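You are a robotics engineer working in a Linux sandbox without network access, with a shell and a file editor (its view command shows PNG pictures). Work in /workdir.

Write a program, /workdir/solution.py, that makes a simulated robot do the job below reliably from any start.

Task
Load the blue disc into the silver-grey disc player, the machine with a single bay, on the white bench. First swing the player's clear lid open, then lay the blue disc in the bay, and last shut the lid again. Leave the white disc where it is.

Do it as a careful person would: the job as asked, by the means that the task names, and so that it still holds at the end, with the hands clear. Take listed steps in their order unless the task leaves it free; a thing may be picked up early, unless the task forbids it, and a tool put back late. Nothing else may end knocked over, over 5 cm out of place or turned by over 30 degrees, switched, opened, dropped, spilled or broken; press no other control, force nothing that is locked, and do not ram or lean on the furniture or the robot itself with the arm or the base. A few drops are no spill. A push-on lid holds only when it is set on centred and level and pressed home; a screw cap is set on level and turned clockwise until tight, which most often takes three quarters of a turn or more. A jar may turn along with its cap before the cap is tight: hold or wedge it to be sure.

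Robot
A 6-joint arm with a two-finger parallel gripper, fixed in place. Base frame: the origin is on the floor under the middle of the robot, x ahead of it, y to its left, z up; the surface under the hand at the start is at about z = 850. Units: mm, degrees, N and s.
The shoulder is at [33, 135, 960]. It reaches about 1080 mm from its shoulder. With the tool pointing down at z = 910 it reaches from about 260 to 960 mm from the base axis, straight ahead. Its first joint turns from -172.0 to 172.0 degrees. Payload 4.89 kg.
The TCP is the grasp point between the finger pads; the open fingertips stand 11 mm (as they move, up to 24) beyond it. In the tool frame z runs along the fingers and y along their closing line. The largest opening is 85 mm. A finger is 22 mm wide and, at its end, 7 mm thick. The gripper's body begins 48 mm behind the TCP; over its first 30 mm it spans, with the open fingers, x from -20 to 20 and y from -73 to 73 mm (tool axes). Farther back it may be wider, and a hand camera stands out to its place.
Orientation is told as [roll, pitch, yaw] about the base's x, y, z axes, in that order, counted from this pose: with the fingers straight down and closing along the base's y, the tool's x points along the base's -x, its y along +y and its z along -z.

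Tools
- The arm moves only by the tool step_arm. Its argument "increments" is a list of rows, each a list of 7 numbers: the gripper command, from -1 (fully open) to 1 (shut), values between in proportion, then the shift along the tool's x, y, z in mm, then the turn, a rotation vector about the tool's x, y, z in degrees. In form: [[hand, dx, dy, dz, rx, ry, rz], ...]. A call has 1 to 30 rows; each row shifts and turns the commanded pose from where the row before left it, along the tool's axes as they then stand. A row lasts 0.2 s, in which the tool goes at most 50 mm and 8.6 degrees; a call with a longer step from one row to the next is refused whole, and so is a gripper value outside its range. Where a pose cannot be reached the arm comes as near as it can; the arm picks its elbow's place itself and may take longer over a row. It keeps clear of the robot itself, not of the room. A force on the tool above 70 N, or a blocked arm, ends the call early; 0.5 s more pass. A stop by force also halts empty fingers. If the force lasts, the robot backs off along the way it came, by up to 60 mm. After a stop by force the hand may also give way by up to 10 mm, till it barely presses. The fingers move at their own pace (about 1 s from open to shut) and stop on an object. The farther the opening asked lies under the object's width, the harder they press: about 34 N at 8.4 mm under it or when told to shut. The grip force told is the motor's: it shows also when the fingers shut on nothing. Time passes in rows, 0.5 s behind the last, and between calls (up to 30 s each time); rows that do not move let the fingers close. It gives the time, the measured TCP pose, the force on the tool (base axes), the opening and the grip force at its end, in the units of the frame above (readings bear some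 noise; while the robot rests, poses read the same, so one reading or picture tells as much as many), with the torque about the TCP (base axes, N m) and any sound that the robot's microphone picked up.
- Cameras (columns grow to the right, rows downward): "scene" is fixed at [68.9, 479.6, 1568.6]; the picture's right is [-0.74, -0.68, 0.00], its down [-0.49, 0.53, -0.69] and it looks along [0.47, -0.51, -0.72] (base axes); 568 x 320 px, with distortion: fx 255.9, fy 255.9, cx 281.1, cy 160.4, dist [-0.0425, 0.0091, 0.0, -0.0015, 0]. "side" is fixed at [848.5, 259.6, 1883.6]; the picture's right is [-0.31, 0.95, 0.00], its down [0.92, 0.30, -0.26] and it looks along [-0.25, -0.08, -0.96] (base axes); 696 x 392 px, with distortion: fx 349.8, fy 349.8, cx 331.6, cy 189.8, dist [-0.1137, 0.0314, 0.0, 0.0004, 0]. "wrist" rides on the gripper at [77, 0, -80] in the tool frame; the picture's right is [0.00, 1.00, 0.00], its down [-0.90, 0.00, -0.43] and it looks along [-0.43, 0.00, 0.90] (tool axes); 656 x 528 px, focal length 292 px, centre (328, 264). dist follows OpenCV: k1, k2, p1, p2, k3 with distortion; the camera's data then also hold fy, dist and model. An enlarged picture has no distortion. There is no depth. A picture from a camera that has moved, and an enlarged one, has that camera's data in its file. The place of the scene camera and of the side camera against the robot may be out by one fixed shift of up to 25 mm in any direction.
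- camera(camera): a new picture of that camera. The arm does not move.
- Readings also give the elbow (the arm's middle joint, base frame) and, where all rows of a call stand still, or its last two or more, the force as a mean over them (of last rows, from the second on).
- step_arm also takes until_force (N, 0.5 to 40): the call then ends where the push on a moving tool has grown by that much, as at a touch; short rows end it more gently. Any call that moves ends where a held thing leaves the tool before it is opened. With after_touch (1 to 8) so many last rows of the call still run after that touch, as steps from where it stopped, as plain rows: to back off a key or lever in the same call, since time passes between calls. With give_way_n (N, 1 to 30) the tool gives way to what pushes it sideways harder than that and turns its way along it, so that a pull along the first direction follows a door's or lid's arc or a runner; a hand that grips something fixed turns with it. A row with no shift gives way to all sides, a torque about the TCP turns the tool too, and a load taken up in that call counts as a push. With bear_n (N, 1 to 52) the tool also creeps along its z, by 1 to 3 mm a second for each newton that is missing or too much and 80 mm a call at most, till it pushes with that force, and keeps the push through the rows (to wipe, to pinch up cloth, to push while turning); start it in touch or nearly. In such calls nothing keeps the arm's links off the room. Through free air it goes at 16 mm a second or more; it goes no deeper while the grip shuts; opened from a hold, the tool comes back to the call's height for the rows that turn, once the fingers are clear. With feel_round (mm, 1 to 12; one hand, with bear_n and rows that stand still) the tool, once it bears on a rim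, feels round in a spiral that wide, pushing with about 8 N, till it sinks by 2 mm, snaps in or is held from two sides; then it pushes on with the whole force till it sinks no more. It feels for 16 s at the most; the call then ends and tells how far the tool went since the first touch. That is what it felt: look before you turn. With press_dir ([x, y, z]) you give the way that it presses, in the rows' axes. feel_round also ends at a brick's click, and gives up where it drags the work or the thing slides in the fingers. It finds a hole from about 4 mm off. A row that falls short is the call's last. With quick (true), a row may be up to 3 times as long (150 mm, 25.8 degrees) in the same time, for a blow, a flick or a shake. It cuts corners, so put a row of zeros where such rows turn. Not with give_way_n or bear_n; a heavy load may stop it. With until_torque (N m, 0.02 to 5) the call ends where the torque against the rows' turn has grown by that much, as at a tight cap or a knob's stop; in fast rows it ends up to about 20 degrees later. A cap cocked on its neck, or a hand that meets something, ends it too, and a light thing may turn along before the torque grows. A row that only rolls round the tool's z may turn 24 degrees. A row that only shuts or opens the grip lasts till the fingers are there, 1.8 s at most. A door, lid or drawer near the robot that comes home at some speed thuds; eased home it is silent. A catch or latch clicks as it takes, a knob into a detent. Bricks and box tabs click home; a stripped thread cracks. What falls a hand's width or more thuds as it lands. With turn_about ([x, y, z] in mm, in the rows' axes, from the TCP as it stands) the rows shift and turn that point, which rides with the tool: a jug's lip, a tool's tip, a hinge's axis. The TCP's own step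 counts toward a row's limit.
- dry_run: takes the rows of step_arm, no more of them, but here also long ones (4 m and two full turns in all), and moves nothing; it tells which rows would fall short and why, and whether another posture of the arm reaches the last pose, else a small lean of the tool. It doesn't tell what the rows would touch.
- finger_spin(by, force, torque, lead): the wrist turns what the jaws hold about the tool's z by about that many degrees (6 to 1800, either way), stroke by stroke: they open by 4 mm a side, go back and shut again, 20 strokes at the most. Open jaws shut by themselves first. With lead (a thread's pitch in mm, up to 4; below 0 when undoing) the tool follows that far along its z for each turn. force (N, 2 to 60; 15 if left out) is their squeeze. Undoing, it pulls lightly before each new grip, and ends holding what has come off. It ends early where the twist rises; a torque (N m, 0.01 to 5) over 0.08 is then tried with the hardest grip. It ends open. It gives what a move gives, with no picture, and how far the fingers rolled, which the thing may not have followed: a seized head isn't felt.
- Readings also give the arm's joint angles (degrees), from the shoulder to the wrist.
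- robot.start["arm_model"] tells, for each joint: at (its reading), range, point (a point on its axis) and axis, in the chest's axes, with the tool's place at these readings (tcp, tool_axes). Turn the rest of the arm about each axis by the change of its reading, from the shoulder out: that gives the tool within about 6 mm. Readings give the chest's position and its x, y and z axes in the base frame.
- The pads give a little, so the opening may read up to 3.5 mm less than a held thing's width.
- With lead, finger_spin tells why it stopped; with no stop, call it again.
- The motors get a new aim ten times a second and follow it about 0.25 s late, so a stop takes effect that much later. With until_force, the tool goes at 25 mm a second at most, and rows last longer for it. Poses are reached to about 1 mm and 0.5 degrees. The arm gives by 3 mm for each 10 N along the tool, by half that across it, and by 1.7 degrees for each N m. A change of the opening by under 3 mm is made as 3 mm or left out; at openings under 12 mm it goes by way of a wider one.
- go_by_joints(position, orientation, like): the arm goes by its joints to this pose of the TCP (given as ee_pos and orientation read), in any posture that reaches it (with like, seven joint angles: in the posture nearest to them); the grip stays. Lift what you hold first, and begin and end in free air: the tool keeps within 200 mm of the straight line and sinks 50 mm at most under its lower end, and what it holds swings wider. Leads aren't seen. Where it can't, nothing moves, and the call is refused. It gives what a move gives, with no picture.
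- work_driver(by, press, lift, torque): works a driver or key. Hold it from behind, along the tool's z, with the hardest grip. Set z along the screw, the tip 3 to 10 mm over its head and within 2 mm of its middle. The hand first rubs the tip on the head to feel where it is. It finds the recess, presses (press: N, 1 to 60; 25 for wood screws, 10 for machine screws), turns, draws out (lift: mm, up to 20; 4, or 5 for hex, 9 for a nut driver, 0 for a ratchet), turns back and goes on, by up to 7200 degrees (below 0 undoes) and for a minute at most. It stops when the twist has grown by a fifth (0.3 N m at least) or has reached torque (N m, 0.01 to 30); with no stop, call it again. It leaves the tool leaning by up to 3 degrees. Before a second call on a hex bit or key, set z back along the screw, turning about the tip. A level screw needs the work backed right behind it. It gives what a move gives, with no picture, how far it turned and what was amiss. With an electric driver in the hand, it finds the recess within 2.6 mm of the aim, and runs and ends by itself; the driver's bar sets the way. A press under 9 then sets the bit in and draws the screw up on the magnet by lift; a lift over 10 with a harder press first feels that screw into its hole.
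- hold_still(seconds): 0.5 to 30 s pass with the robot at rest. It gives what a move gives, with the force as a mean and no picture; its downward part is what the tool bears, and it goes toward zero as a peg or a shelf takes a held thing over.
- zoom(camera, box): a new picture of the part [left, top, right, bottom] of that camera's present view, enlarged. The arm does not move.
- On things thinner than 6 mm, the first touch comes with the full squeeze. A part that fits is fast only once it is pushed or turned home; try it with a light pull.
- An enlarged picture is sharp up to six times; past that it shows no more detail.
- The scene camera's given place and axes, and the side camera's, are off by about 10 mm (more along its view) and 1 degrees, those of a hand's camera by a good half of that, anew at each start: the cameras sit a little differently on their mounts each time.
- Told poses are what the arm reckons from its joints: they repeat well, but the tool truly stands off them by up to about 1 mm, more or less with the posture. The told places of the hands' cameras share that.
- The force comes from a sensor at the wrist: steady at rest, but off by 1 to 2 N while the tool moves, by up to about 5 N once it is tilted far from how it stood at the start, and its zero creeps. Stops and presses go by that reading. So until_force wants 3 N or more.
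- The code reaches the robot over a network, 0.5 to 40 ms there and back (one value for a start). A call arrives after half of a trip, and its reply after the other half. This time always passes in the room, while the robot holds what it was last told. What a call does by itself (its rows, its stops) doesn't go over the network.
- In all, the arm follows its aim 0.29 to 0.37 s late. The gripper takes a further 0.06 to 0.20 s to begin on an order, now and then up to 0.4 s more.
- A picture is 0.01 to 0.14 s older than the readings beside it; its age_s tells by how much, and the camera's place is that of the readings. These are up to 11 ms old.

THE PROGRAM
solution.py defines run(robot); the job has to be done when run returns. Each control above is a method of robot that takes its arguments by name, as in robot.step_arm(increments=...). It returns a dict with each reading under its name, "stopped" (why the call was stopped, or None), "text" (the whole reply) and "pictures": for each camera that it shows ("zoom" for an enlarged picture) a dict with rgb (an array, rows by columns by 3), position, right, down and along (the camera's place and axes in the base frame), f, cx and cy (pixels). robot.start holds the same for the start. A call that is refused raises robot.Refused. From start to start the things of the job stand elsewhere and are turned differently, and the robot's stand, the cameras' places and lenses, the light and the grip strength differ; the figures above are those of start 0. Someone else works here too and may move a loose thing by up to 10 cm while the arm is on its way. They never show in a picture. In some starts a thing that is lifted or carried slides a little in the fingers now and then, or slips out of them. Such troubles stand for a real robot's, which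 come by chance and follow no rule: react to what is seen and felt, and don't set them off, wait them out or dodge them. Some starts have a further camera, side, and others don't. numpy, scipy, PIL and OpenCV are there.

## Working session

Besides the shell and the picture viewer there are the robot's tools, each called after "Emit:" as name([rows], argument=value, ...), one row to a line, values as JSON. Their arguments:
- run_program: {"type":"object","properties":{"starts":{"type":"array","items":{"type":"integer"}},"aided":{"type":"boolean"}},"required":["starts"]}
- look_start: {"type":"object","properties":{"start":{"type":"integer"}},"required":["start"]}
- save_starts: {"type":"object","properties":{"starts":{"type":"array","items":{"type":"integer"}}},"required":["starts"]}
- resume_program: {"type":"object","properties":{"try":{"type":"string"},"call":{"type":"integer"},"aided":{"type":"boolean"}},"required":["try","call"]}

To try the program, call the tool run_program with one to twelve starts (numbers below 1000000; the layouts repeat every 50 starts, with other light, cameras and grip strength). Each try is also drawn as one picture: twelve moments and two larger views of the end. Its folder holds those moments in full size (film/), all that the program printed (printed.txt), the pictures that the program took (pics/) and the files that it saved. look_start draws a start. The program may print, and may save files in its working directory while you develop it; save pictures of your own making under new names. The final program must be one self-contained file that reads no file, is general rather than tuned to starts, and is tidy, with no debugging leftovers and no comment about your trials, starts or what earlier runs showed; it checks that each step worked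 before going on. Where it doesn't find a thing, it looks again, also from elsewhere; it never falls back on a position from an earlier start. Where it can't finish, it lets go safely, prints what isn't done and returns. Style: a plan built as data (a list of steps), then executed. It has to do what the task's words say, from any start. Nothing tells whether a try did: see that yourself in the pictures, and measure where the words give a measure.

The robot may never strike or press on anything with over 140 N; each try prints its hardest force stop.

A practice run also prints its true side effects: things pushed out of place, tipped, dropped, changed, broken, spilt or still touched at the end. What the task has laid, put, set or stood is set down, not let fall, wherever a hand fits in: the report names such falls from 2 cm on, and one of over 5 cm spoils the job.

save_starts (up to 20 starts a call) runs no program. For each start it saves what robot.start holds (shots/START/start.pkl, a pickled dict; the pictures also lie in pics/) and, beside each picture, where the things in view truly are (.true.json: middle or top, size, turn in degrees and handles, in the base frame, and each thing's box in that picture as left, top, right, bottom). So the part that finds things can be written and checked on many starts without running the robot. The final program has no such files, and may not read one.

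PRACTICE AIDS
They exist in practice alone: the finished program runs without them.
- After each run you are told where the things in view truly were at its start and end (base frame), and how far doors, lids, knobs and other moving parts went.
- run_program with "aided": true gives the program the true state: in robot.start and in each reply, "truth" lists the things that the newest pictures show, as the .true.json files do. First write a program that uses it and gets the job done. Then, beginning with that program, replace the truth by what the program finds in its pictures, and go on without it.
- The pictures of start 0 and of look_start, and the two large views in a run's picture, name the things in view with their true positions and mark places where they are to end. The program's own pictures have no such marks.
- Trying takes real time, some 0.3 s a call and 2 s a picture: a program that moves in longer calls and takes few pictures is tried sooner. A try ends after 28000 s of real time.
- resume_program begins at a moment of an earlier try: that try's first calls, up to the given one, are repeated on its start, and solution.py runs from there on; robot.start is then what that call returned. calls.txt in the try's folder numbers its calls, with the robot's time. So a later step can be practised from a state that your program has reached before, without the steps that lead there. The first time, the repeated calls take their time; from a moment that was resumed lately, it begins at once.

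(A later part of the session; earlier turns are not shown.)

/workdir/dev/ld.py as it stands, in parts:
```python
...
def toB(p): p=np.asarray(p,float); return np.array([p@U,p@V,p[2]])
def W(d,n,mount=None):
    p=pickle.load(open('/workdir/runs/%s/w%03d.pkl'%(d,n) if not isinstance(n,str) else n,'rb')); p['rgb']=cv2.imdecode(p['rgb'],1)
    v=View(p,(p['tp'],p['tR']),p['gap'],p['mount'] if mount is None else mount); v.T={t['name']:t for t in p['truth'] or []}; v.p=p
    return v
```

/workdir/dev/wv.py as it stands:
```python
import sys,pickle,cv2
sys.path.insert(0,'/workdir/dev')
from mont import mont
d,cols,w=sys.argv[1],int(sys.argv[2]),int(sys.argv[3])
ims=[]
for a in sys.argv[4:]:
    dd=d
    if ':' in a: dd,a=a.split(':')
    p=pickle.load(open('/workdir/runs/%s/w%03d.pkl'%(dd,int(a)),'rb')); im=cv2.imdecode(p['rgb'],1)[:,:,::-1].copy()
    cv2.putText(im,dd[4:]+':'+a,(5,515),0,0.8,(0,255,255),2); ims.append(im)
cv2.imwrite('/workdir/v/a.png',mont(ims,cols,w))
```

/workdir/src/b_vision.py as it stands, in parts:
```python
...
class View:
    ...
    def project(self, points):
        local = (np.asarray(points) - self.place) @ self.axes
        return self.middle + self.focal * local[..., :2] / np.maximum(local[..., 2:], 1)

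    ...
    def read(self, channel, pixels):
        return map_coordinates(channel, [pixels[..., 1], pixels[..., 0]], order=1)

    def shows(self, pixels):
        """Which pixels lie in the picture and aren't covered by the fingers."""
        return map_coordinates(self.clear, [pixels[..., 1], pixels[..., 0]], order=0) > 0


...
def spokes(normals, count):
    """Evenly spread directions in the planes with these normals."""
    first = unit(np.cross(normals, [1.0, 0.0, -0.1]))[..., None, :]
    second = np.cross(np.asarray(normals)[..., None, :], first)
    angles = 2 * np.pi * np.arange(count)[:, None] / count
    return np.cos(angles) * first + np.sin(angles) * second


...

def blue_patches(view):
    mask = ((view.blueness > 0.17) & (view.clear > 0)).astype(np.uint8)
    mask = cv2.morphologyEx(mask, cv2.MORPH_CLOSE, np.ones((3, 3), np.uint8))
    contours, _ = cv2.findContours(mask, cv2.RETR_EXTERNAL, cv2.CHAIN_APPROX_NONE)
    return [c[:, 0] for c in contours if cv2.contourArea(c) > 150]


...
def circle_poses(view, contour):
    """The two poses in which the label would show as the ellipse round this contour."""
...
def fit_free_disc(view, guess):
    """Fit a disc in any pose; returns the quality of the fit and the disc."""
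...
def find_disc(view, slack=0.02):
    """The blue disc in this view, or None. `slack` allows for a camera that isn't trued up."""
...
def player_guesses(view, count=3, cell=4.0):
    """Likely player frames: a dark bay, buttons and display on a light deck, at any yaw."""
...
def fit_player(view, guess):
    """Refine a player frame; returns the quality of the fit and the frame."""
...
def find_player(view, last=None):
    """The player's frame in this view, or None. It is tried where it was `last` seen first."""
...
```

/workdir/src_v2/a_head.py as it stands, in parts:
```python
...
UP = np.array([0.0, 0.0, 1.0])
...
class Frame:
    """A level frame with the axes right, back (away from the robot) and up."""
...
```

Emit:
run_program(starts=[104,105,106,107,108,109], aided=true)

```text
start 104: the program ran to its end; ended at 273 s after 244 calls; force stops 0; side effects: none; picture: runs/031_start104/film.png
truly, at the start (base frame, mm): player lid middle [799.0, 305.0, 936.0], turned to -0.0 degrees (shut 0.0, open 100.0); master disc middle [558.0, 89.0, 851.0], turned 67.0 degrees; player bay top [802.0, 308.0, 910.0], turned -45.0 degrees
truly, at the end (base frame, mm): player lid middle [864.0, 370.0, 1019.0], turned to 95.1 degrees (shut 0.0, open 100.0); master disc middle [694.0, 168.0, 889.0], turned 108.0 degrees; player bay top [802.0, 308.0, 910.0], turned -45.0 degrees; player skip button middle [716.0, 222.0, 913.0], slid to -0.0 (shut 0.0, open 3.0); player stop button middle [752.0, 186.0, 913.0], slid to -0.0 (shut 0.0, open 3.0); player play button middle [681.0, 257.0, 913.0], slid to -0.0 (shut 0.0, open 3.0)
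truly, parts that move: player lid turns from 0 (shut) to 100 (open) degrees: -0 at the start, -0 to 95.1 on the way, 95.1 at the end; player skip button slides from 0 (shut) to 3 (open) mm: -0 at the start, -0 to -0 on the way, -0 at the end; player play button slides from 0 (shut) to 3 (open) mm: -0 at the start, -0 to -0 on the way, -0 at the end; player stop button slides from 0 (shut) to 3 (open) mm: -0 at the start, -0 to -0 on the way, -0 at the end; copier start button slides from 0 (shut) to 3 (open) mm: -0 at the start, -0 to -0 on the way, -0 at the end; store bench second drawer slides from 0 (shut) to 360 (open) mm: 0 at the start, 0 to 0 on the way, 0 at the end; player power switch slides from 0 (shut) to 14 (open) mm: 0 at the start, 0 to 0 on the way, 0 at the end; disc copy lid turns from 0 (shut) to 100 (open) degrees: -0 at the start, -0 to -0 on the way, -0 at the end
DROP 6.5 (array([  24., -176.,  -21.]), 40) gap 0.0
Could not lay the disc in the bay: dropped
   t 103.0 tcp [ 121. -255.  148.]
Could not slide the disc over the edge: the blue disc isn't to be seen
   t 132.2 tcp [   0. -258.  305.]
Could not slide the disc over the edge: the blue disc isn't to be seen
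   t 160.2 tcp [   0. -258.  305.]
Could not slide the disc over the edge: the blue disc isn't to be seen
   t 188.1 tcp [   1. -258.  305.]
Could not slide the disc over the edge: the blue disc isn't to be seen
   t 215.9 tcp [   1. -258.  305.]
Could not slide the disc over the edge: the blue disc isn't to be seen
   t 243.7 tcp [   2. -259.  305.]
Could not slide the disc over the edge: the blue disc isn't to be seen
   t 271.7 tcp [   2. -258.  305.]
Not done: slide the disc over the edge; pick up the disc; lay the disc in the bay; seat the disc on the spindle; shut the lid; check that the disc is in place

start 105: the program ran to its end; ended at 211 s after 144 calls; force stops 0; side effects: none; picture: runs/031_start105/film.png
truly, at the start (base frame, mm): player lid middle [764.0, 199.0, 936.0], turned to -0.0 degrees (shut 0.0, open 100.0); master disc middle [677.0, -148.0, 851.0], turned 157.0 degrees; player bay top [767.0, 202.0, 910.0], turned -45.0 degrees
truly, at the end (base frame, mm): player lid middle [764.0, 199.0, 936.0], turned to -0.0 degrees (shut 0.0, open 100.0); master disc middle [767.0, 202.0, 919.0], turned 172.0 degrees; player bay top [767.0, 202.0, 910.0], turned -45.0 degrees; player skip button middle [681.0, 116.0, 913.0], slid to -0.0 (shut 0.0, open 3.0); player stop button middle [716.0, 80.0, 913.0], slid to -0.0 (shut 0.0, open 3.0); player play button middle [646.0, 151.0, 913.0], slid to -0.0 (shut 0.0, open 3.0); disc player middle [781.0, 145.0, 891.0], turned -45.0 degrees; player power switch middle [872.0, 104.0, 916.0], slid to 0.0 (shut 0.0, open 14.0); player mains cord middle [910.0, 250.0, 876.0]; copier start button middle [484.0, 301.0, 928.0], slid to -0.0 (shut 0.0, open 3.0); disc copy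 lid middle [562.0, 403.0, 951.0], turned to -0.0 degrees (shut 0.0, open 100.0); player mains plug middle [997.0, 255.0, 905.0], turned -45.0 degrees
truly, parts that move: player lid turns from 0 (shut) to 100 (open) degrees: -0 at the start, -0 to 95.6 on the way, -0 at the end; player stop button slides from 0 (shut) to 3 (open) mm: -0 at the start, -0 to -0 on the way, -0 at the end; player skip button slides from 0 (shut) to 3 (open) mm: -0 at the start, -0 to -0 on the way, -0 at the end; player play button slides from 0 (shut) to 3 (open) mm: -0 at the start, -0 to -0 on the way, -0 at the end; player power switch slides from 0 (shut) to 14 (open) mm: 0 at the start, 0 to 0 on the way, 0 at the end; store bench second drawer slides from 0 (shut) to 360 (open) mm: 0 at the start, 0 to 0 on the way, 0 at the end; copier start button slides from 0 (shut) to 3 (open) mm: -0 at the start, -0 to -0 on the way, -0 at the end; store bench third drawer slides from 0 (shut) to 360 (open) mm: 0 at the start, 0 to 0 on the way, 0 at the end
DROP 9.6 (array([  6., -65.,  21.]), 12) gap 0.0
Could not lay the disc in the bay: dropped
   t 107.8 tcp [ 115. -170.  148.]
w22 disc [  5.3 -65.3  21.1] tilt 11.8 err [-0.5 -0.5  0.1]
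w23 disc [  5.3 -65.2  21.2] tilt 11.8 err [-0.5 -0.4  0.2]
w24 disc [  5.  -55.8  20.7] tilt 7.4 err [-0.1 -0.2  0.7]
w26 disc [  4.6 -48.4  19.6] tilt 7.4 err [ 0.2 -0.5  0.6]
w27 disc [  1.8 -20.4  15.9] tilt 7.4 err [-0.4 -0.2 -0.1]
w28 disc [  1.1 -13.5  11.3] tilt 9.9 err [-0.3 -1.   0.3]
The blue disc is in the player and the lid is shut.

start 106: the program ran to its end; ended at 177 s after 132 calls; force stops 0; side effects: none; picture: runs/031_start106/film.png
truly, at the start (base frame, mm): player lid middle [799.0, 234.0, 936.0], turned to -0.0 degrees (shut 0.0, open 100.0); master disc middle [705.0, -164.0, 851.0], turned 131.0 degrees; player bay top [802.0, 237.0, 910.0], turned -45.0 degrees
truly, at the end (base frame, mm): player lid middle [800.0, 234.0, 936.0], turned to -0.0 degrees (shut 0.0, open 100.0); master disc middle [803.0, 238.0, 919.0], turned 155.0 degrees; player bay top [803.0, 237.0, 910.0], turned -45.0 degrees; player skip button middle [716.0, 151.0, 913.0], slid to -0.0 (shut 0.0, open 3.0); player stop button middle [752.0, 116.0, 913.0], slid to -0.0 (shut 0.0, open 3.0); player play button middle [681.0, 186.0, 913.0], slid to -0.0 (shut 0.0, open 3.0); disc player middle [817.0, 181.0, 891.0], turned -45.0 degrees; player power switch middle [907.0, 140.0, 916.0], slid to 0.0 (shut 0.0, open 14.0); player mains cord middle [946.0, 286.0, 876.0]; copier start button middle [520.0, 336.0, 928.0], slid to -0.0 (shut 0.0, open 3.0); disc copy lid middle [598.0, 438.0, 951.0], turned to -0.0 degrees (shut 0.0, open 100.0); player mains plug middle [1033.0, 291.0, 905.0], turned -45.0 degrees
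truly, parts that move: player lid turns from 0 (shut) to 100 (open) degrees: -0 at the start, -0 to 95.3 on the way, -0 at the end; player stop button slides from 0 (shut) to 3 (open) mm: -0 at the start, -0 to -0 on the way, -0 at the end; player skip button slides from 0 (shut) to 3 (open) mm: -0 at the start, -0 to -0 on the way, -0 at the end; player play button slides from 0 (shut) to 3 (open) mm: -0 at the start, -0 to -0 on the way, -0 at the end; player power switch slides from 0 (shut) to 14 (open) mm: 0 at the start, 0 to 0 on the way, 0 at the end; store bench second drawer slides from 0 (shut) to 360 (open) mm: 0 at the start, 0 to 0 on the way, 0 at the end; store bench third drawer slides from 0 (shut) to 360 (open) mm: 0 at the start, 0 to 0 on the way, 0 at the end; copier start button slides from 0 (shut) to 3 (open) mm: -0 at the start, -0 to -0 on the way, -0 at the end
DROP 13.8 (array([  9., -11.,  11.]), 10) gap 0.0
Could not lay the disc in the bay: dropped
   t 113.8 tcp [ 110. -120.  148.]
w24 disc [  9.6 -12.3  10.1] tilt 9.5 err [ 0.8 -0.9 -0.9]
w25 disc [  9.6 -12.3  10. ] tilt 9.5 err [ 0.9 -0.9 -1. ]
The blue disc is in the player and the lid is shut.

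start 107: the program ran to its end; ended at 222 s after 158 calls; force stops 0; side effects: none; picture: runs/031_start107/film.png
truly, at the start (base frame, mm): player lid middle [799.0, 234.0, 936.0], turned to -0.0 degrees (shut 0.0, open 100.0); master disc middle [554.0, 45.0, 851.0], turned -9.0 degrees; player bay top [802.0, 237.0, 910.0], turned -45.0 degrees; copier power switch middle [357.0, 494.0, 931.0], slid to 0.0 (shut 0.0, open 14.0); copier start button middle [520.0, 336.0, 928.0], slid to -0.0 (shut 0.0, open 3.0); disc master lid middle [466.0, 570.0, 951.0], turned to -0.0 degrees (shut 0.0, open 100.0); disc copy lid middle [598.0, 438.0, 951.0], turned to -0.0 degrees (shut 0.0, open 100.0); blank disc middle [364.0, 223.0, 851.0], turned -45.0 degrees; disc copier middle [505.0, 477.0, 898.0], turned -45.0 degrees
truly, at the end (base frame, mm): player lid middle [799.0, 234.0, 936.0], turned to -0.0 degrees (shut 0.0, open 100.0); master disc middle [803.0, 237.0, 919.0], turned 38.0 degrees; player bay top [803.0, 237.0, 910.0], turned -45.0 degrees; player skip button middle [716.0, 151.0, 913.0], slid to -0.0 (shut 0.0, open 3.0); player stop button middle [752.0, 116.0, 913.0], slid to -0.0 (shut 0.0, open 3.0); player play button middle [681.0, 186.0, 913.0], slid to -0.0 (shut 0.0, open 3.0); disc player middle [817.0, 181.0, 891.0], turned -45.0 degrees; player power switch middle [907.0, 140.0, 916.0], slid to 0.0 (shut 0.0, open 14.0); player mains cord middle [946.0, 286.0, 876.0]; copier start button middle [520.0, 336.0, 928.0], slid to -0.0 (shut 0.0, open 3.0); disc copy lid middle [598.0, 438.0, 951.0], turned to -0.0 degrees (shut 0.0, open 100.0); player mains plug middle [1033.0, 291.0, 905.0], turned -45.0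 degrees
truly, parts that move: player lid turns from 0 (shut) to 100 (open) degrees: -0 at the start, -0 to 95.5 on the way, -0 at the end; copier power switch slides from 0 (shut) to 14 (open) mm: 0 at the start, 0 to 0 on the way, 0 at the end; copier start button slides from 0 (shut) to 3 (open) mm: -0 at the start, -0 to -0 on the way, -0 at the end; disc master lid turns from 0 (shut) to 100 (open) degrees: -0 at the start, -0 to -0 on the way, -0 at the end; disc copy lid turns from 0 (shut) to 100 (open) degrees: -0 at the start, -0 to -0 on the way, -0 at the end; player play button slides from 0 (shut) to 3 (open) mm: -0 at the start, -0 to -0 on the way, -0 at the end; player skip button slides from 0 (shut) to 3 (open) mm: -0 at the start, -0 to -0 on the way, -0 at the end; player stop button slides from 0 (shut) to 3 (open) mm: -0 at the start, -0 to -0 on the way, -0 at the end
DROP 2.4 (array([  80., -300.,  -59.]), 0) gap 0.0
Could not lay the disc in the bay: dropped
   t 105.9 tcp [ 132. -351.  130.]
DROP 11.7 (array([  9., -27.,  17.]), 7) gap 0.0
Could not lay the disc in the bay: dropped
   t 158.8 tcp [ 110. -128.  148.]
w29 disc [  9.2 -26.8  16.1] tilt 7.5 err [ 0.2  0.1 -0.9]
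w30 disc [  9.2 -26.8  16.2] tilt 7.5 err [ 0.2  0.  -0.8]
w31 disc [  5.2 -15.3  10.5] tilt 9.4 err [ 0.5  0.4 -0.5]
The blue disc is in the player and the lid is shut.

start 108: the program ran to its end; ended at 170 s after 121 calls; force stops 0; side effects: none; picture: runs/031_start108/film.png
truly, at the start (base frame, mm): player lid middle [800.0, 234.0, 936.0], turned to -0.0 degrees (shut 0.0, open 100.0); master disc middle [439.0, 93.0, 851.0], turned 170.0 degrees; player bay top [803.0, 237.0, 910.0], turned -45.0 degrees
truly, at the end (base frame, mm): player lid middle [800.0, 234.0, 936.0], turned to -0.0 degrees (shut 0.0, open 100.0); master disc middle [803.0, 238.0, 919.0], turned -171.0 degrees; player bay top [803.0, 237.0, 910.0], turned -45.0 degrees; player skip button middle [716.0, 151.0, 913.0], slid to -0.0 (shut 0.0, open 3.0); player stop button middle [752.0, 115.0, 913.0], slid to -0.0 (shut 0.0, open 3.0); player play button middle [681.0, 186.0, 913.0], slid to -0.0 (shut 0.0, open 3.0); disc player middle [817.0, 180.0, 891.0], turned -45.0 degrees; player power switch middle [907.0, 139.0, 916.0], slid to -0.0 (shut 0.0, open 14.0); player mains cord middle [946.0, 285.0, 876.0]; copier start button middle [520.0, 336.0, 928.0], slid to -0.0 (shut 0.0, open 3.0); disc copy lid middle [598.0, 438.0, 951.0], turned to -0.0 degrees (shut 0.0, open 100.0); player mains plug middle [1033.0, 290.0, 905.0], turned -45.0 degrees
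truly, parts that move: player lid turns from 0 (shut) to 100 (open) degrees: -0 at the start, -0 to 95.7 on the way, -0 at the end; copier start button slides from 0 (shut) to 3 (open) mm: -0 at the start, -0 to -0 on the way, -0 at the end; player play button slides from 0 (shut) to 3 (open) mm: -0 at the start, -0 to -0 on the way, -0 at the end; player skip button slides from 0 (shut) to 3 (open) mm: -0 at the start, -0 to -0 on the way, -0 at the end; player stop button slides from 0 (shut) to 3 (open) mm: -0 at the start, -0 to -0 on the way, -0 at the end; disc copy lid turns from 0 (shut) to 100 (open) degrees: -0 at the start, -0 to -0 on the way, -0 at the end; store bench second drawer slides from 0 (shut) to 360 (open) mm: 0 at the start, 0 to 0 on the way, 0 at the end; copier power switch slides from 0 (shut) to 14 (open) mm: 0 at the start, 0 to 0 on the way, 0 at the end
DROP 11.7 (array([  2., -22.,  16.]), 7) gap 0.0
Could not lay the disc in the bay: dropped
   t 107.5 tcp [ 110. -129.  148.]
w22 disc [  1.7 -22.7  15.8] tilt 7.3 err [-0.5 -0.4 -0.2]
w23 disc [  1.7 -22.7  15.8] tilt 7.4 err [-0.5 -0.5 -0.2]
w24 disc [  1.1 -14.7  10.7] tilt 9.6 err [-0.8 -0.3 -0.3]
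The blue disc is in the player and the lid is shut.

start 109: the program ran to its end; ended at 281 s after 195 calls; force stops 0; side effects: none; picture: runs/031_start109/film.png
truly, at the start (base frame, mm): player lid middle [835.0, 270.0, 936.0], turned to -0.0 degrees (shut 0.0, open 100.0); master disc middle [807.0, -135.0, 851.0], turned -153.0 degrees; player bay top [838.0, 273.0, 910.0], turned -45.0 degrees; copier start button middle [555.0, 371.0, 928.0], slid to -0.0 (shut 0.0, open 3.0); blank disc middle [399.0, 258.0, 851.0], turned -45.0 degrees; player play button middle [716.0, 222.0, 913.0], slid to -0.0 (shut 0.0, open 3.0)
truly, at the end (base frame, mm): player lid middle [835.0, 270.0, 936.0], turned to -0.0 degrees (shut 0.0, open 100.0); master disc middle [838.0, 272.0, 919.0], turned -106.0 degrees; player bay top [838.0, 273.0, 910.0], turned -45.0 degrees; player skip button middle [752.0, 186.0, 913.0], slid to -0.0 (shut 0.0, open 3.0); player stop button middle [787.0, 151.0, 913.0], slid to -0.0 (shut 0.0, open 3.0); player play button middle [716.0, 222.0, 913.0], slid to -0.0 (shut 0.0, open 3.0); disc player middle [852.0, 216.0, 891.0], turned -45.0 degrees; player power switch middle [943.0, 175.0, 916.0], slid to 0.0 (shut 0.0, open 14.0); player mains cord middle [981.0, 321.0, 876.0]; copier start button middle [555.0, 371.0, 928.0], slid to -0.0 (shut 0.0, open 3.0); disc copy lid middle [633.0, 474.0, 951.0], turned to -0.0 degrees (shut 0.0, open 100.0); player mains plug middle [1068.0, 326.0, 905.0], turned -45.0 degrees
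truly, parts that move: player lid turns from 0 (shut) to 100 (open) degrees: -0 at the start, -0 to 95 on the way, -0 at the end; copier start button slides from 0 (shut) to 3 (open) mm: -0 at the start, -0 to -0 on the way, -0 at the end; player play button slides from 0 (shut) to 3 (open) mm: -0 at the start, -0 to -0 on the way, -0 at the end; player stop button slides from 0 (shut) to 3 (open) mm: -0 at the start, -0 to -0 on the way, -0 at the end; player skip button slides from 0 (shut) to 3 (open) mm: -0 at the start, -0 to -0 on the way, -0 at the end; player power switch slides from 0 (shut) to 14 (open) mm: 0 at the start, 0 to 0 on the way, 0 at the end; store bench third drawer slides from 0 (shut) to 360 (open) mm: 0 at the start, 0 to 0 on the way, 0 at the end; store bench second drawer slides from 0 (shut) to 360 (open) mm: 0 at the start, 0 to 0 on the way, 0 at the end
DROP 7.5 (array([  25., -180.,  -23.]), 38) gap 0.0
Could not lay the disc in the bay: dropped
   t 120.7 tcp [ 120. -228.  148.]
w24 disc [  25.4 -180.7  -22.2] tilt 37.9 err [ 0.6 -1.2  0.8]
w25 disc [  28.1 -198.8  -27.9] tilt 31.2 err [ 1.1 -1.6  0.1]
DROP 12.4 (array([ 11., -30.,  17.]), 7) gap 0.0
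Could not lay the disc in the bay: dropped
   t 207.5 tcp [ 109. -125.  149.]
w35 disc [ 11.8 -30.1  17.4] tilt 7.5 err [ 1.2 -0.5  0.4]
w36 disc [ 11.9 -30.   17.4] tilt 7.4 err [ 1.  -0.1  0.4]
w37 disc [  7.5 -15.2  11.1] tilt 9.2 err [ 0.8 -0.9  0.1]
w38 disc [ 3.1 -4.1 11.3] tilt 10.2 err [ 1.6 -0.6  0.3]
The blue disc is in the player and the lid is shut.
```

```bash
cd /workdir && ls runs/031_start104/ | head -30 | tr '\n' ' '; cat runs/031_start104/log.txt | head -30; cat dev/ld.py; python3 dev/wv.py 031_start104 2 656 17 18 19 20
```

```text
calls.txt film film.png log.txt pics printed.txt solution.py w001.pkl w002.pkl w003.pkl w004.pkl w005.pkl w006.pkl w007.pkl w008.pkl w009.pkl w010.pkl w011.pkl w012.pkl w013.pkl w014.pkl w015.pkl w016.pkl w017.pkl w018.pkl w019.pkl w020.pkl w021.pkl w022.pkl w023.pkl mount [ 4.5  0.8 -9.4 -0.1 -0.  -0.3]
w9 lid 0.0 (-0.0) err [-1.1  0.8]
edge -439.7 -44.9
w11 lid 0.0 (-0.0) err [-1.2  1. ]
w12 lid 94.5 (95.0) err [-1.2  1.1]
w13 disc [ -16.9 -328.8  -58.8] tilt 0.0 err [-1.  -0.3  0.2]
w15 disc [ -15.  -416.3  -58.8] tilt 0.0 err [-2.1 -0.   0.2]
w17 disc [ -15.3 -423.2  -58.8] tilt 0.0 err [-1.   0.   0.2]
SETBACK t=103.0 tcp [ 468.9  531.1 1057.6] gap 0.0
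w19 lid 94.5 (95.1) err [-1.2  1.1]
SETBACK t=132.2 tcp [ 348.3  527.9 1215. ] gap 85.3
w28 lid 94.5 (95.1) err [-1.5  0.8]
SETBACK t=160.2 tcp [ 347.7  527.6 1214.7] gap 85.3
w37 lid 94.75 (95.1) err [-1.5  1.1]
SETBACK t=188.1 tcp [ 348.7  528.  1215. ] gap 85.3
w46 lid 94.75 (95.1) err [-1.4  1.1]
SETBACK t=215.9 tcp [ 348.7  528.2 1214.8] gap 85.3
w55 lid 94.5 (95.1) err [-1.3  1. ]
SETBACK t=243.7 tcp [ 349.5  527.4 1214.8] gap 85.3
w64 lid 94.5 (95.1) err [-1.5  1. ]
SETBACK t=271.7 tcp [ 349.1  527.4 1214.8] gap 85.3
import sys,glob,pickle,time,os
exec(open('/workdir/src/a_head.py').read()+open('/workdir/src/b_vision.py').read())
np.set_printoptions(suppress=True,linewidth=200,precision=2)
U=np.array([1,-1,0])/2**.5; V=np.array([1,1,0])/2**.5
def toB(p): p=np.asarray(p,float); return np.array([p@U,p@V,p[2]])
def W(d,n,mount=None):
    p=pickle.load(open('/workdir/runs/%s/w%03d.pkl'%(d,n) if not isinstance(n,str) else n,'rb')); p['rgb']=cv2.imdecode(p['rgb'],1)
    v=View(p,(p['tp'],p['tR']),p['gap'],p['mount'] if mount is None else mount); v.T={t['name']:t for t in p['truth'] or []}; v.p=p
    return v
```

View /workdir/v/a.png

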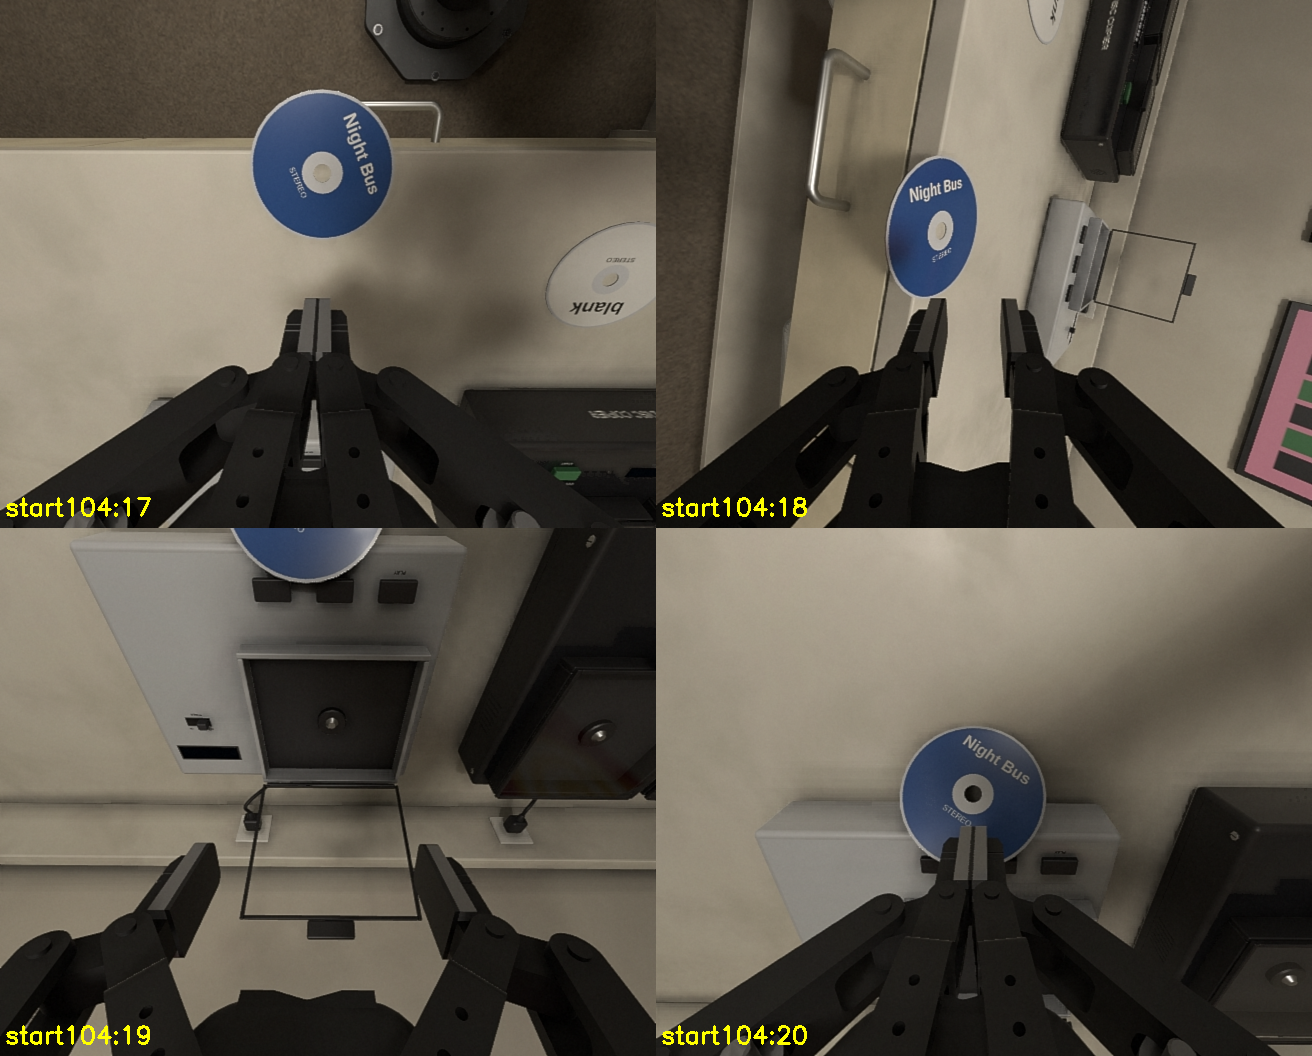

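```bash
cd /workdir && cat > dev/t104.py <<'P'
exec(open('/workdir/dev/ld.py').read())
for n in range(20,28):
    v=W('031_start104',n); T=v.T.get('master disc'); print(n,'truth',T and (T['centre'],T['tilt']), 'found',find_disc(v))
    for c in blue_patches(v):
        for g in circle_poses(v,c):
            q,d=fit_free_disc(v,g)
            print('   area',cv2.contourArea(c),'guess',g.centre.round(),round(g.tilt),'->',round(q,2),d.centre.round(),round(d.tilt))
P
python3 dev/t104.py; python3 dev/wv.py 031_start104 2 656 21 22 23 25
```

```text
20 truth ([694.0, 168.0, 889.0], 40) found None
   area 5359.5 guess [688. 157. 872.] 77 -> 0.1 [703. 165. 844.] 75
   area 5359.5 guess [698. 164. 878.] 26 -> 0.4 [697. 173. 871.] 6
21 truth ([694.0, 168.0, 889.0], 40) found Disc(centre=array([693.32, 169.57, 885.59]), normal=array([-0.45, -0.45,  0.77]))
   area 4038.5 guess [700. 174. 867.] 38 -> 1.0 [693. 170. 886.] 40
   area 4038.5 guess [702. 177. 868.] 8 -> 1.0 [693. 170. 886.] 40
22 truth ([694.0, 168.0, 889.0], 40) found None
   area 6555.0 guess [713. 167. 841.] 41 -> 0.37 [716. 171. 828.] 27
   area 6555.0 guess [717. 157. 841.] 39 -> 0.39 [716. 161. 829.] 31
23 truth ([694.0, 168.0, 889.0], 40) found Disc(centre=array([693.69, 169.61, 885.69]), normal=array([-0.45, -0.45,  0.77]))
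   area 4030.0 guess [700. 174. 867.] 38 -> 1.0 [694. 170. 886.] 40
   area 4030.0 guess [703. 177. 869.] 8 -> 1.0 [694. 170. 886.] 40
24 truth ([694.0, 168.0, 889.0], 40) found None
   area 6571.0 guess [712. 167. 841.] 40 -> 0.38 [715. 170. 829.] 26
   area 6571.0 guess [717. 157. 841.] 38 -> 0.34 [717. 161. 827.] 30
25 truth ([694.0, 168.0, 889.0], 40) found Disc(centre=array([693.55, 169.74, 885.53]), normal=array([-0.45, -0.45,  0.77]))
   area 4031.5 guess [700. 174. 867.] 38 -> 1.0 [694. 170. 886.] 40
   area 4031.5 guess [703. 177. 868.] 8 -> 1.0 [694. 170. 886.] 40
26 truth ([694.0, 168.0, 889.0], 40) found None
   area 6656.5 guess [712. 168. 839.] 37 -> 0.42 [716. 171. 828.] 26
   area 6656.5 guess [717. 158. 839.] 36 -> 0.38 [717. 161. 826.] 29
27 truth ([694.0, 168.0, 889.0], 40) found Disc(centre=array([693.74, 169.54, 885.79]), normal=array([-0.45, -0.45,  0.77]))
   area 4035.5 guess [701. 174. 867.] 38 -> 1.0 [694. 170. 886.] 40
   area 4035.5 guess [703. 177. 869.] 8 -> 1.0 [694. 170. 886.] 40
```

View /workdir/v/a.png

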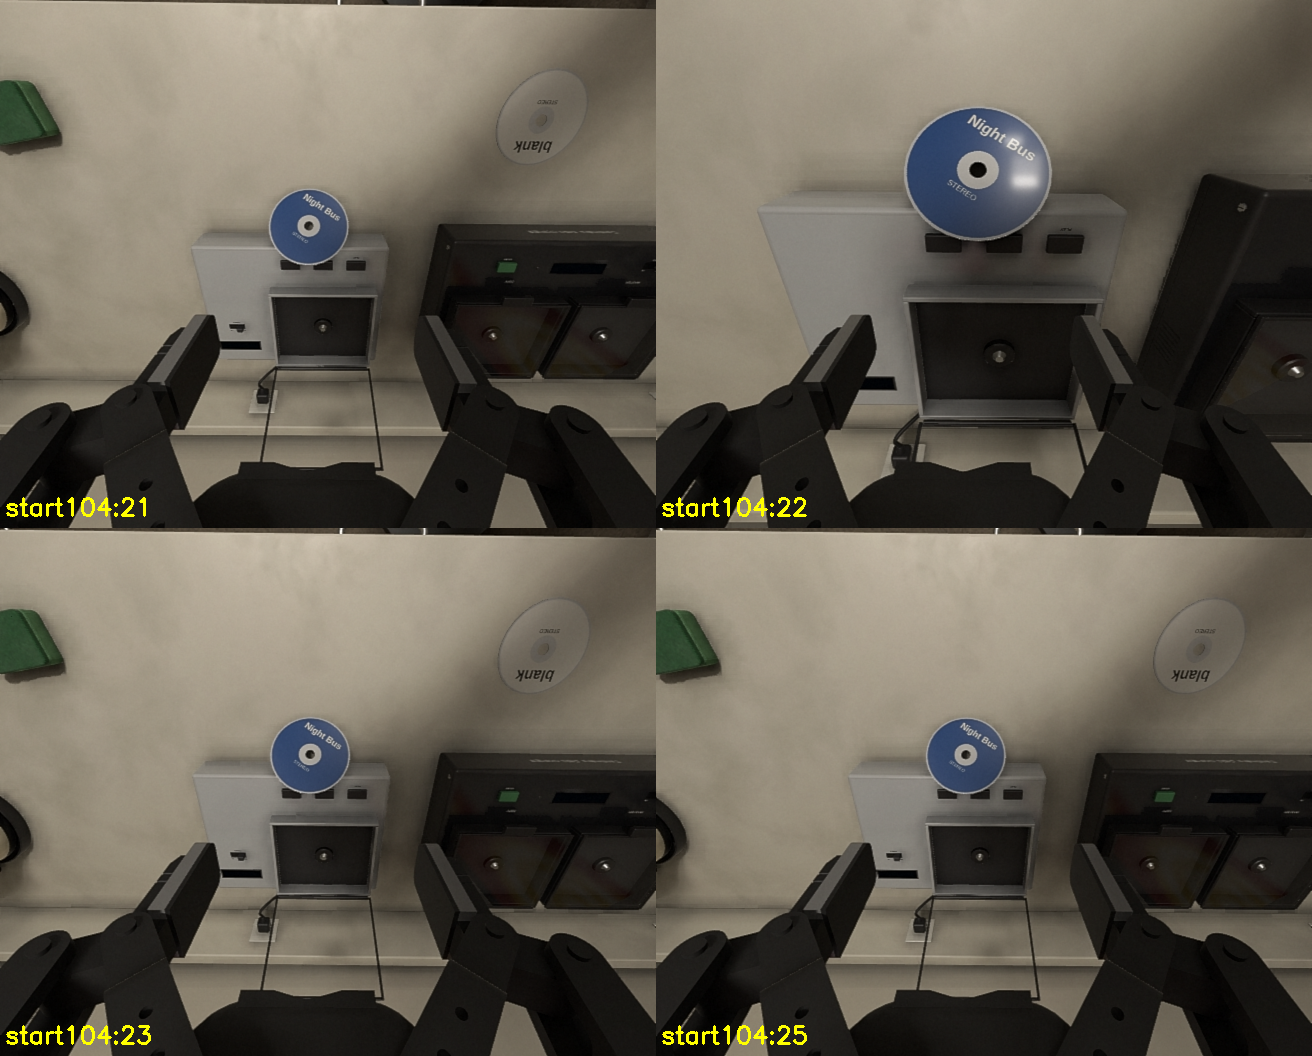

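```bash
cd /workdir && nproc && python3 - <<'P'
def sub(p,pairs):
    s=open(p).read()
    for a,b in pairs:
        assert s.count(a)==1,(p,a,s.count(a))
        s=s.replace(a,b)
    open(p,'w').write(s)
sub('src/b_vision.py',[
('''def blue_patches(view):
''','''def blue_patches(view):
    """The convex hulls of the blue areas, which bridge what glare and print cut out of them."""
'''),
('''    return [c[:, 0] for c in contours if cv2.contourArea(c) > 150]
''','''    hulls = [cv2.convexHull(c)[:, 0] for c in contours if cv2.contourArea(c) > 150]
    return [hull for hull in hulls if len(hull) > 8]
'''),
])
P
cat > dev/reg.py <<'P'
import sys,glob,pickle,os
os.environ['OMP_NUM_THREADS']=os.environ['OPENBLAS_NUM_THREADS']='1'
import numpy as np, cv2
cv2.setNumThreads(1)
from multiprocessing import Pool
def load(d):
    g={}; exec(open(f'/workdir/{d}/a_head.py').read()+open(f'/workdir/{d}/b_vision.py').read(),g); return g
A,B=load('src_v2'),load('src')
def one(f):
    p=pickle.load(open(f,'rb'))
    if 'tp' not in p or 'mount' not in p: return None
    if p['rgb'].ndim<3: p['rgb']=cv2.imdecode(p['rgb'],1)
    T={t['name']:t for t in p.get('truth') or []}.get('master disc')
    out=[]
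    for g in (A,B):
        v=g['View'](p,(p['tp'],p['tR']),p['gap'],p['mount'])
        d=g['find_disc'](v,0.02 if np.any(p['mount']) else 0.1)
        out.append(None if d is None else (d.centre,d.tilt))
    return f,out,T and (np.array(T['centre']),T['tilt'])
if __name__=='__main__':
    fs=sorted(f for r in sys.argv[1:] for f in glob.glob(f'/workdir/runs/{r}_*/w*.pkl'))
    with Pool(os.cpu_count()) as P: R=[r for r in P.map(one,fs,8) if r]
    pickle.dump(R,open('/workdir/dev/reg.pkl','wb'))
    print(len(R),'old',sum(r[1][0] is not None for r in R),'new',sum(r[1][1] is not None for r in R))
    f=lambda x:None if x is None else (x[0].round().tolist(),round(float(x[1]),1))
    for n,(a,b),T in R:
        if (a is None)!=(b is None) or (a is not None and (np.linalg.norm(a[0]-b[0])>2 or abs(a[1]-b[1])>2)): print(n[14:],f(a),f(b),f(T))
P
time python3 dev/reg.py 017 018 019 025 026 027 029 030 031 | head -100
```

```text
2
1813 old 1528 new 1555
026_start63/w022.pkl None ([709.0, 120.0, 882.0], 31.1) ([709.0, 120.0, 881.0], 31.0)
030_start84/w029.pkl None ([873.0, 238.0, 918.0], 0.3) ([873.0, 238.0, 919.0], 0.0)
031_start104/w020.pkl None ([693.0, 169.0, 889.0], 39.8) ([694.0, 168.0, 889.0], 40.0)
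031_start104/w022.pkl None ([693.0, 169.0, 889.0], 40.0) ([694.0, 168.0, 889.0], 40.0)
031_start104/w024.pkl None ([693.0, 168.0, 889.0], 40.1) ([694.0, 168.0, 889.0], 40.0)
031_start104/w026.pkl None ([693.0, 169.0, 889.0], 40.1) ([694.0, 168.0, 889.0], 40.0)
031_start104/w029.pkl None ([693.0, 169.0, 889.0], 40.1) ([694.0, 168.0, 889.0], 40.0)
031_start104/w031.pkl None ([692.0, 169.0, 889.0], 40.1) ([694.0, 168.0, 889.0], 40.0)
031_start104/w033.pkl None ([693.0, 169.0, 889.0], 40.1) ([694.0, 168.0, 889.0], 40.0)
031_start104/w035.pkl None ([692.0, 169.0, 889.0], 40.1) ([694.0, 168.0, 889.0], 40.0)
031_start104/w038.pkl None ([693.0, 168.0, 889.0], 40.0) ([694.0, 168.0, 889.0], 40.0)
031_start104/w040.pkl None ([693.0, 169.0, 889.0], 40.1) ([694.0, 168.0, 889.0], 40.0)
031_start104/w042.pkl None ([692.0, 169.0, 889.0], 40.1) ([694.0, 168.0, 889.0], 40.0)
031_start104/w044.pkl None ([692.0, 169.0, 889.0], 40.1) ([694.0, 168.0, 889.0], 40.0)
031_start104/w047.pkl None ([693.0, 169.0, 888.0], 40.0) ([694.0, 168.0, 889.0], 40.0)
031_start104/w049.pkl None ([693.0, 169.0, 889.0], 40.1) ([694.0, 168.0, 889.0], 40.0)
031_start104/w051.pkl None ([692.0, 169.0, 889.0], 40.1) ([694.0, 168.0, 889.0], 40.0)
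031_start104/w053.pkl None ([692.0, 169.0, 889.0], 40.1) ([694.0, 168.0, 889.0], 40.0)
031_start104/w056.pkl None ([692.0, 169.0, 889.0], 40.1) ([694.0, 168.0, 889.0], 40.0)
031_start104/w058.pkl None ([693.0, 169.0, 888.0], 40.0) ([694.0, 168.0, 889.0], 40.0)
031_start104/w060.pkl None ([693.0, 169.0, 889.0], 40.1) ([694.0, 168.0, 889.0], 40.0)
031_start104/w062.pkl None ([693.0, 168.0, 888.0], 40.1) ([694.0, 168.0, 889.0], 40.0)
031_start104/w065.pkl None ([692.0, 169.0, 889.0], 40.1) ([694.0, 168.0, 889.0], 40.0)
031_start104/w067.pkl None ([692.0, 169.0, 889.0], 40.1) ([694.0, 168.0, 889.0], 40.0)
031_start104/w069.pkl None ([692.0, 169.0, 889.0], 40.1) ([694.0, 168.0, 889.0], 40.0)
031_start104/w071.pkl None ([692.0, 169.0, 889.0], 40.1) ([694.0, 168.0, 889.0], 40.0)
031_start109/w022.pkl None ([728.0, 126.0, 888.0], 37.8) ([729.0, 127.0, 887.0], 38.0)
real	5m18.519s
user	9m56.754s
sys	0m16.038s
```

```bash
cd /workdir && cat > dev/miss.py <<'P'
exec(open('/workdir/dev/ld.py').read())
R=pickle.load(open('/workdir/dev/reg.pkl','rb'))
for n,(a,b),T in R:
    if T is None: continue
    if b is None:
        v=W('',n); px=v.project(T[0]+60*spokes(UP,24)); sh=v.shows(px).mean()
        if sh>0.6: print(n[14:],'shown %.2f'%sh,T,'blue',len(blue_patches(v)))
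    elif np.linalg.norm(b[0]-T[0])>6 and np.any(W('',n).p['mount']): print('ERR',n[14:],b[0].round(),round(b[1]),T)
P
python3 dev/miss.py | head -70; python3 dev/wv.py 030_start84 2 656 28 29
```

```text
025_start23/w001.pkl shown 0.79 (array([722.,  57., 886.]), 144) blue 0
025_start23/w002.pkl shown 1.00 (array([719.,  52., 884.]), 146) blue 0
025_start23/w003.pkl shown 1.00 (array([713.,  46., 882.]), 149) blue 0
025_start23/w004.pkl shown 1.00 (array([705.,  36., 851.]), 180) blue 0
025_start23/w006.pkl shown 1.00 (array([ 576., -102.,  851.]), 180) blue 0
025_start23/w008.pkl shown 1.00 (array([ 563., -118.,  851.]), 180) blue 0
026_start64/w020.pkl shown 1.00 (array([663., 122., 851.]), 180) blue 0
026_start64/w022.pkl shown 1.00 (array([549.,  -1., 851.]), 180) blue 0
026_start64/w024.pkl shown 1.00 (array([533., -19., 851.]), 180) blue 0
026_start64/w025.pkl shown 0.75 (array([533., -19., 851.]), 180) blue 0
026_start64/w034.pkl shown 1.00 (array([663., 127., 851.]), 180) blue 0
026_start64/w036.pkl shown 1.00 (array([541.,   0., 851.]), 180) blue 0
026_start64/w038.pkl shown 1.00 (array([529., -14., 851.]), 180) blue 0
026_start64/w039.pkl shown 0.75 (array([529., -14., 851.]), 180) blue 0
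ERR 026_start64/w042.pkl [763. 261. 924.] 12 (array([761., 258., 931.]), 12)
ERR 027_start68/w023.pkl [759. 191. 925.] 13 (array([755., 187., 931.]), 12)
ERR 031_start107/w028.pkl [793. 214. 922.] 8 (array([790., 212., 927.]), 7)
```

View /workdir/v/a.png

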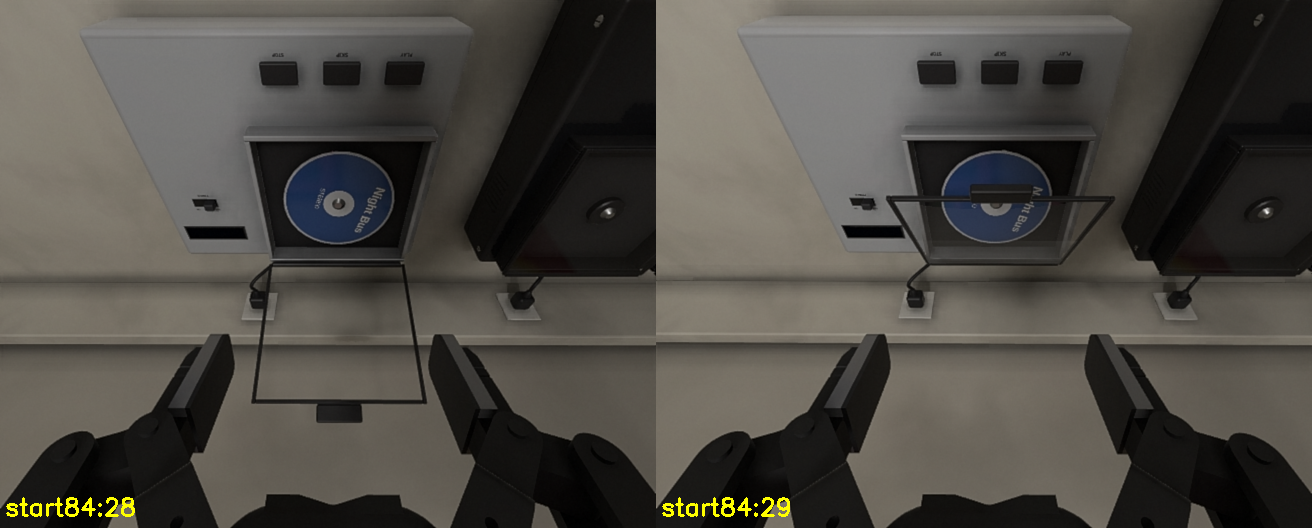

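```bash
cd /workdir && tail -12 runs/030_start84/log.txt; tail -28 runs/030_start84/calls.txt | cut -c1-330; echo; grep -h "lid" runs/0{17,18,19,26,27,29,30,31}_*/log.txt | awk '{print $3}' | awk '$1>2 && $1<88' | wc -l;  grep "lid" runs/0{17,18,19,26,27,29,30,31}_*/log.txt | awk '$3>2 && $3<88'
```

```text
SETBACK t=115.5 tcp [ 482.5  754.1 1002.7] gap 1.4
w20 lid 99.0 (100.0) err [ 0.9 -0. ]
w21 disc [  31.1 -225.5  -58.8] tilt 0.0 err [ 0.2 -0.7  0.2]
w23 disc [  34.9 -407.2  -58.8] tilt 0.0 err [-0.1 -0.7  0.2]
w25 disc [  35.7 -422.1  -58.8] tilt 0.0 err [-0.1 -0.7  0.2]
w27 lid 98.25 (100.0) err [0.9 0.1]
w27 disc [-0.8  0.6  7.6] tilt 0.3 err [ 0.8  0.  -1.4]
w28 lid 98.5 (100.0) err [0.9 0.1]
w29 lid 24.0 (24.7) err [0.8 0.2]
w30 lid 0.0 (-0.0) err [ 0.9 -0.1]
w31 lid 0.0 (-0.0) err [ 1.  -0.1]
w31 disc [-0.8  0.4  7.8] tilt 0.5 err [ 0.9 -0.3 -1.2]
131 194.7 s step_arm
132 196.9 s step_arm
133 197.7 s step_arm
134 197.7 s camera
135 198.7 s step_arm
136 199.5 s step_arm
137 199.6 s camera
138 201.5 s step_arm
139 203.3 s step_arm
140 205.7 s step_arm
141 215.6 s step_arm
142 217.2 s step_arm
143 218.2 s step_arm
144 219.6 s step_arm
145 220.4 s step_arm
146 220.5 s camera
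147 222.4 s step_arm
148 224.2 s step_arm
149 226.0 s step_arm
150 229.6 s step_arm
151 232.0 s step_arm
152 233.0 s step_arm
153 234.4 s step_arm
154 235.2 s step_arm
155 235.2 s camera
156 236.1 s step_arm
157 236.9 s step_arm
158 236.9 s camera

15
runs/017_start34/log.txt:w24 lid 5.0 (7.7) err [-1.5  0.9]
runs/017_start37/log.txt:w23 lid 7.0 (9.4) err [-0.  -0.6]
runs/019_start56/log.txt:w23 lid 13.75
runs/019_start59/log.txt:w23 lid 16.75
runs/027_start66/log.txt:w51 lid 14.0 (13.9) err [-0.2  1. ]
runs/027_start67/log.txt:w35 lid 30.75 (31.9) err [-0.7  0.2]
runs/029_start83/log.txt:w27 lid 4.0 (6.2) err [0.5 0.3]
runs/029_start84/log.txt:w23 lid 18.0 (17.6) err [0.9 0.1]
runs/029_start86/log.txt:w23 lid 20.25 (21.1) err [-0.4 -0.1]
runs/029_start87/log.txt:w29 lid 17.75 (17.0) err [-0.5 -0.2]
runs/029_start88/log.txt:w30 lid 31.75 (32.4) err [0.4 0.4]
runs/029_start89/log.txt:w9 lid 2.75 (-0.0) err [6.2 0.6]
runs/030_start83/log.txt:w21 lid 12.75 (11.8) err [0.2 0.6]
runs/030_start84/log.txt:w29 lid 24.0 (24.7) err [0.8 0.2]
runs/031_start106/log.txt:w28 lid 22.0 (22.6) err [ 0.3 -0.4]
```

```bash
cd /workdir && cat runs/029_start89/log.txt; cat > dev/t89.py <<'P'
exec(open('/workdir/dev/ld.py').read())
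for n in (9,11):
    v=W('029_start89',n); T=v.T['player bay']['top']
    for g in player_guesses(v)+[Frame(T,-45)]:
        q,f=fit_player(v,g); print(n,round(q,2),toB(f.origin-T),round(f.yaw,1),'from',toB(g.origin-T),g.yaw)
v=W('029_start89',1); f=find_player(v); print(toB(f.origin-T),f.yaw)
v=W('029_start89',9); q,f=fit_player(v,f); print(q,toB(f.origin-T),f.yaw)
P
python3 dev/t89.py
```

```text
mount [ 0.2 -4.8  0.5  0.3  1.  -0.4]
w9 lid 2.75 (-0.0) err [6.2 0.6]
edge -440.6 -45.0
w11 lid 0.0 (-0.0) err [0.9 0.7]
w12 lid 95.0 (95.3) err [0.6 0.6]
w13 disc [ -49.6 -301.5  -58.8] tilt 0.0 err [0.2 0.4 0.2]
w15 disc [ -21.1 -301.1  -58.8] tilt 0.0 err [0.4 0.8 0.2]
w17 disc [ -17.8 -411.8  -58.8] tilt 0.0 err [0.7 0.4 0.2]
w19 disc [ -17.  -423.4  -58.8] tilt 0.0 err [0.1 0.1 0.2]
w20 lid 95.25 (95.3) err [0.7 0.4]
w20 disc [-31.2  15.3  16.1] tilt 6.6 err [-0.1  0.9 -0.9]
w21 lid 95.25 (95.3) err [0.5 0.5]
w21 disc [-19.4  10.3   9.4] tilt 9.5 err [-0.6  0.9 -0.6]
w22 lid 95.0 (95.4) err [0.5 0.6]
w22 disc [-5.4  2.1 11. ] tilt 10.7 err [ 0.1  0.5 -1. ]
w23 lid 95.25 (95.4) err [0.5 0.4]
w23 disc [1.1 0.1 7.7] tilt 0.3 err [ 0.2  0.5 -1.3]
w24 lid 95.25 (95.4) err [0.5 0.4]
w25 lid 0.0 (-0.0) err [0.7 0.6]
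w26 lid 0.0 (-0.0) err [0.8 0.6]
w26 disc [ 1.1 -0.   7.8] tilt 0.4 err [ 0.4  0.5 -1.2]
9 0.97 [0.82 0.61 0.  ] -45.0 from [ 15.35 -38.87   0.  ] -30
9 0.15 [ 10.07 -23.56   0.  ] -36.5 from [  9.69 -27.56   0.  ] -36
9 1.0 [0.84 0.6  0.  ] -45.0 from [-1.62 -4.93  0.  ] -42
9 1.0 [0.83 0.62 0.  ] -45.0 from [0. 0. 0.] -45
11 0.12 [ 19.42 -36.66   0.  ] -29.6 from [ 14.58 -40.87   0.  ] -30
11 0.14 [ 10.55 -23.68   0.  ] -36.3 from [ 11.75 -26.73   0.  ] -36
11 0.97 [0.85 0.67 0.  ] -45.0 from [-5.22 -4.1   0.  ] -42
11 0.97 [0.85 0.67 0.  ] -45.0 from [0. 0. 0.] -45
[14.92  5.12  0.  ] -45.37416605775796
0.7094017094017094 [6.18 0.57 0.  ] -44.994260370092285
```

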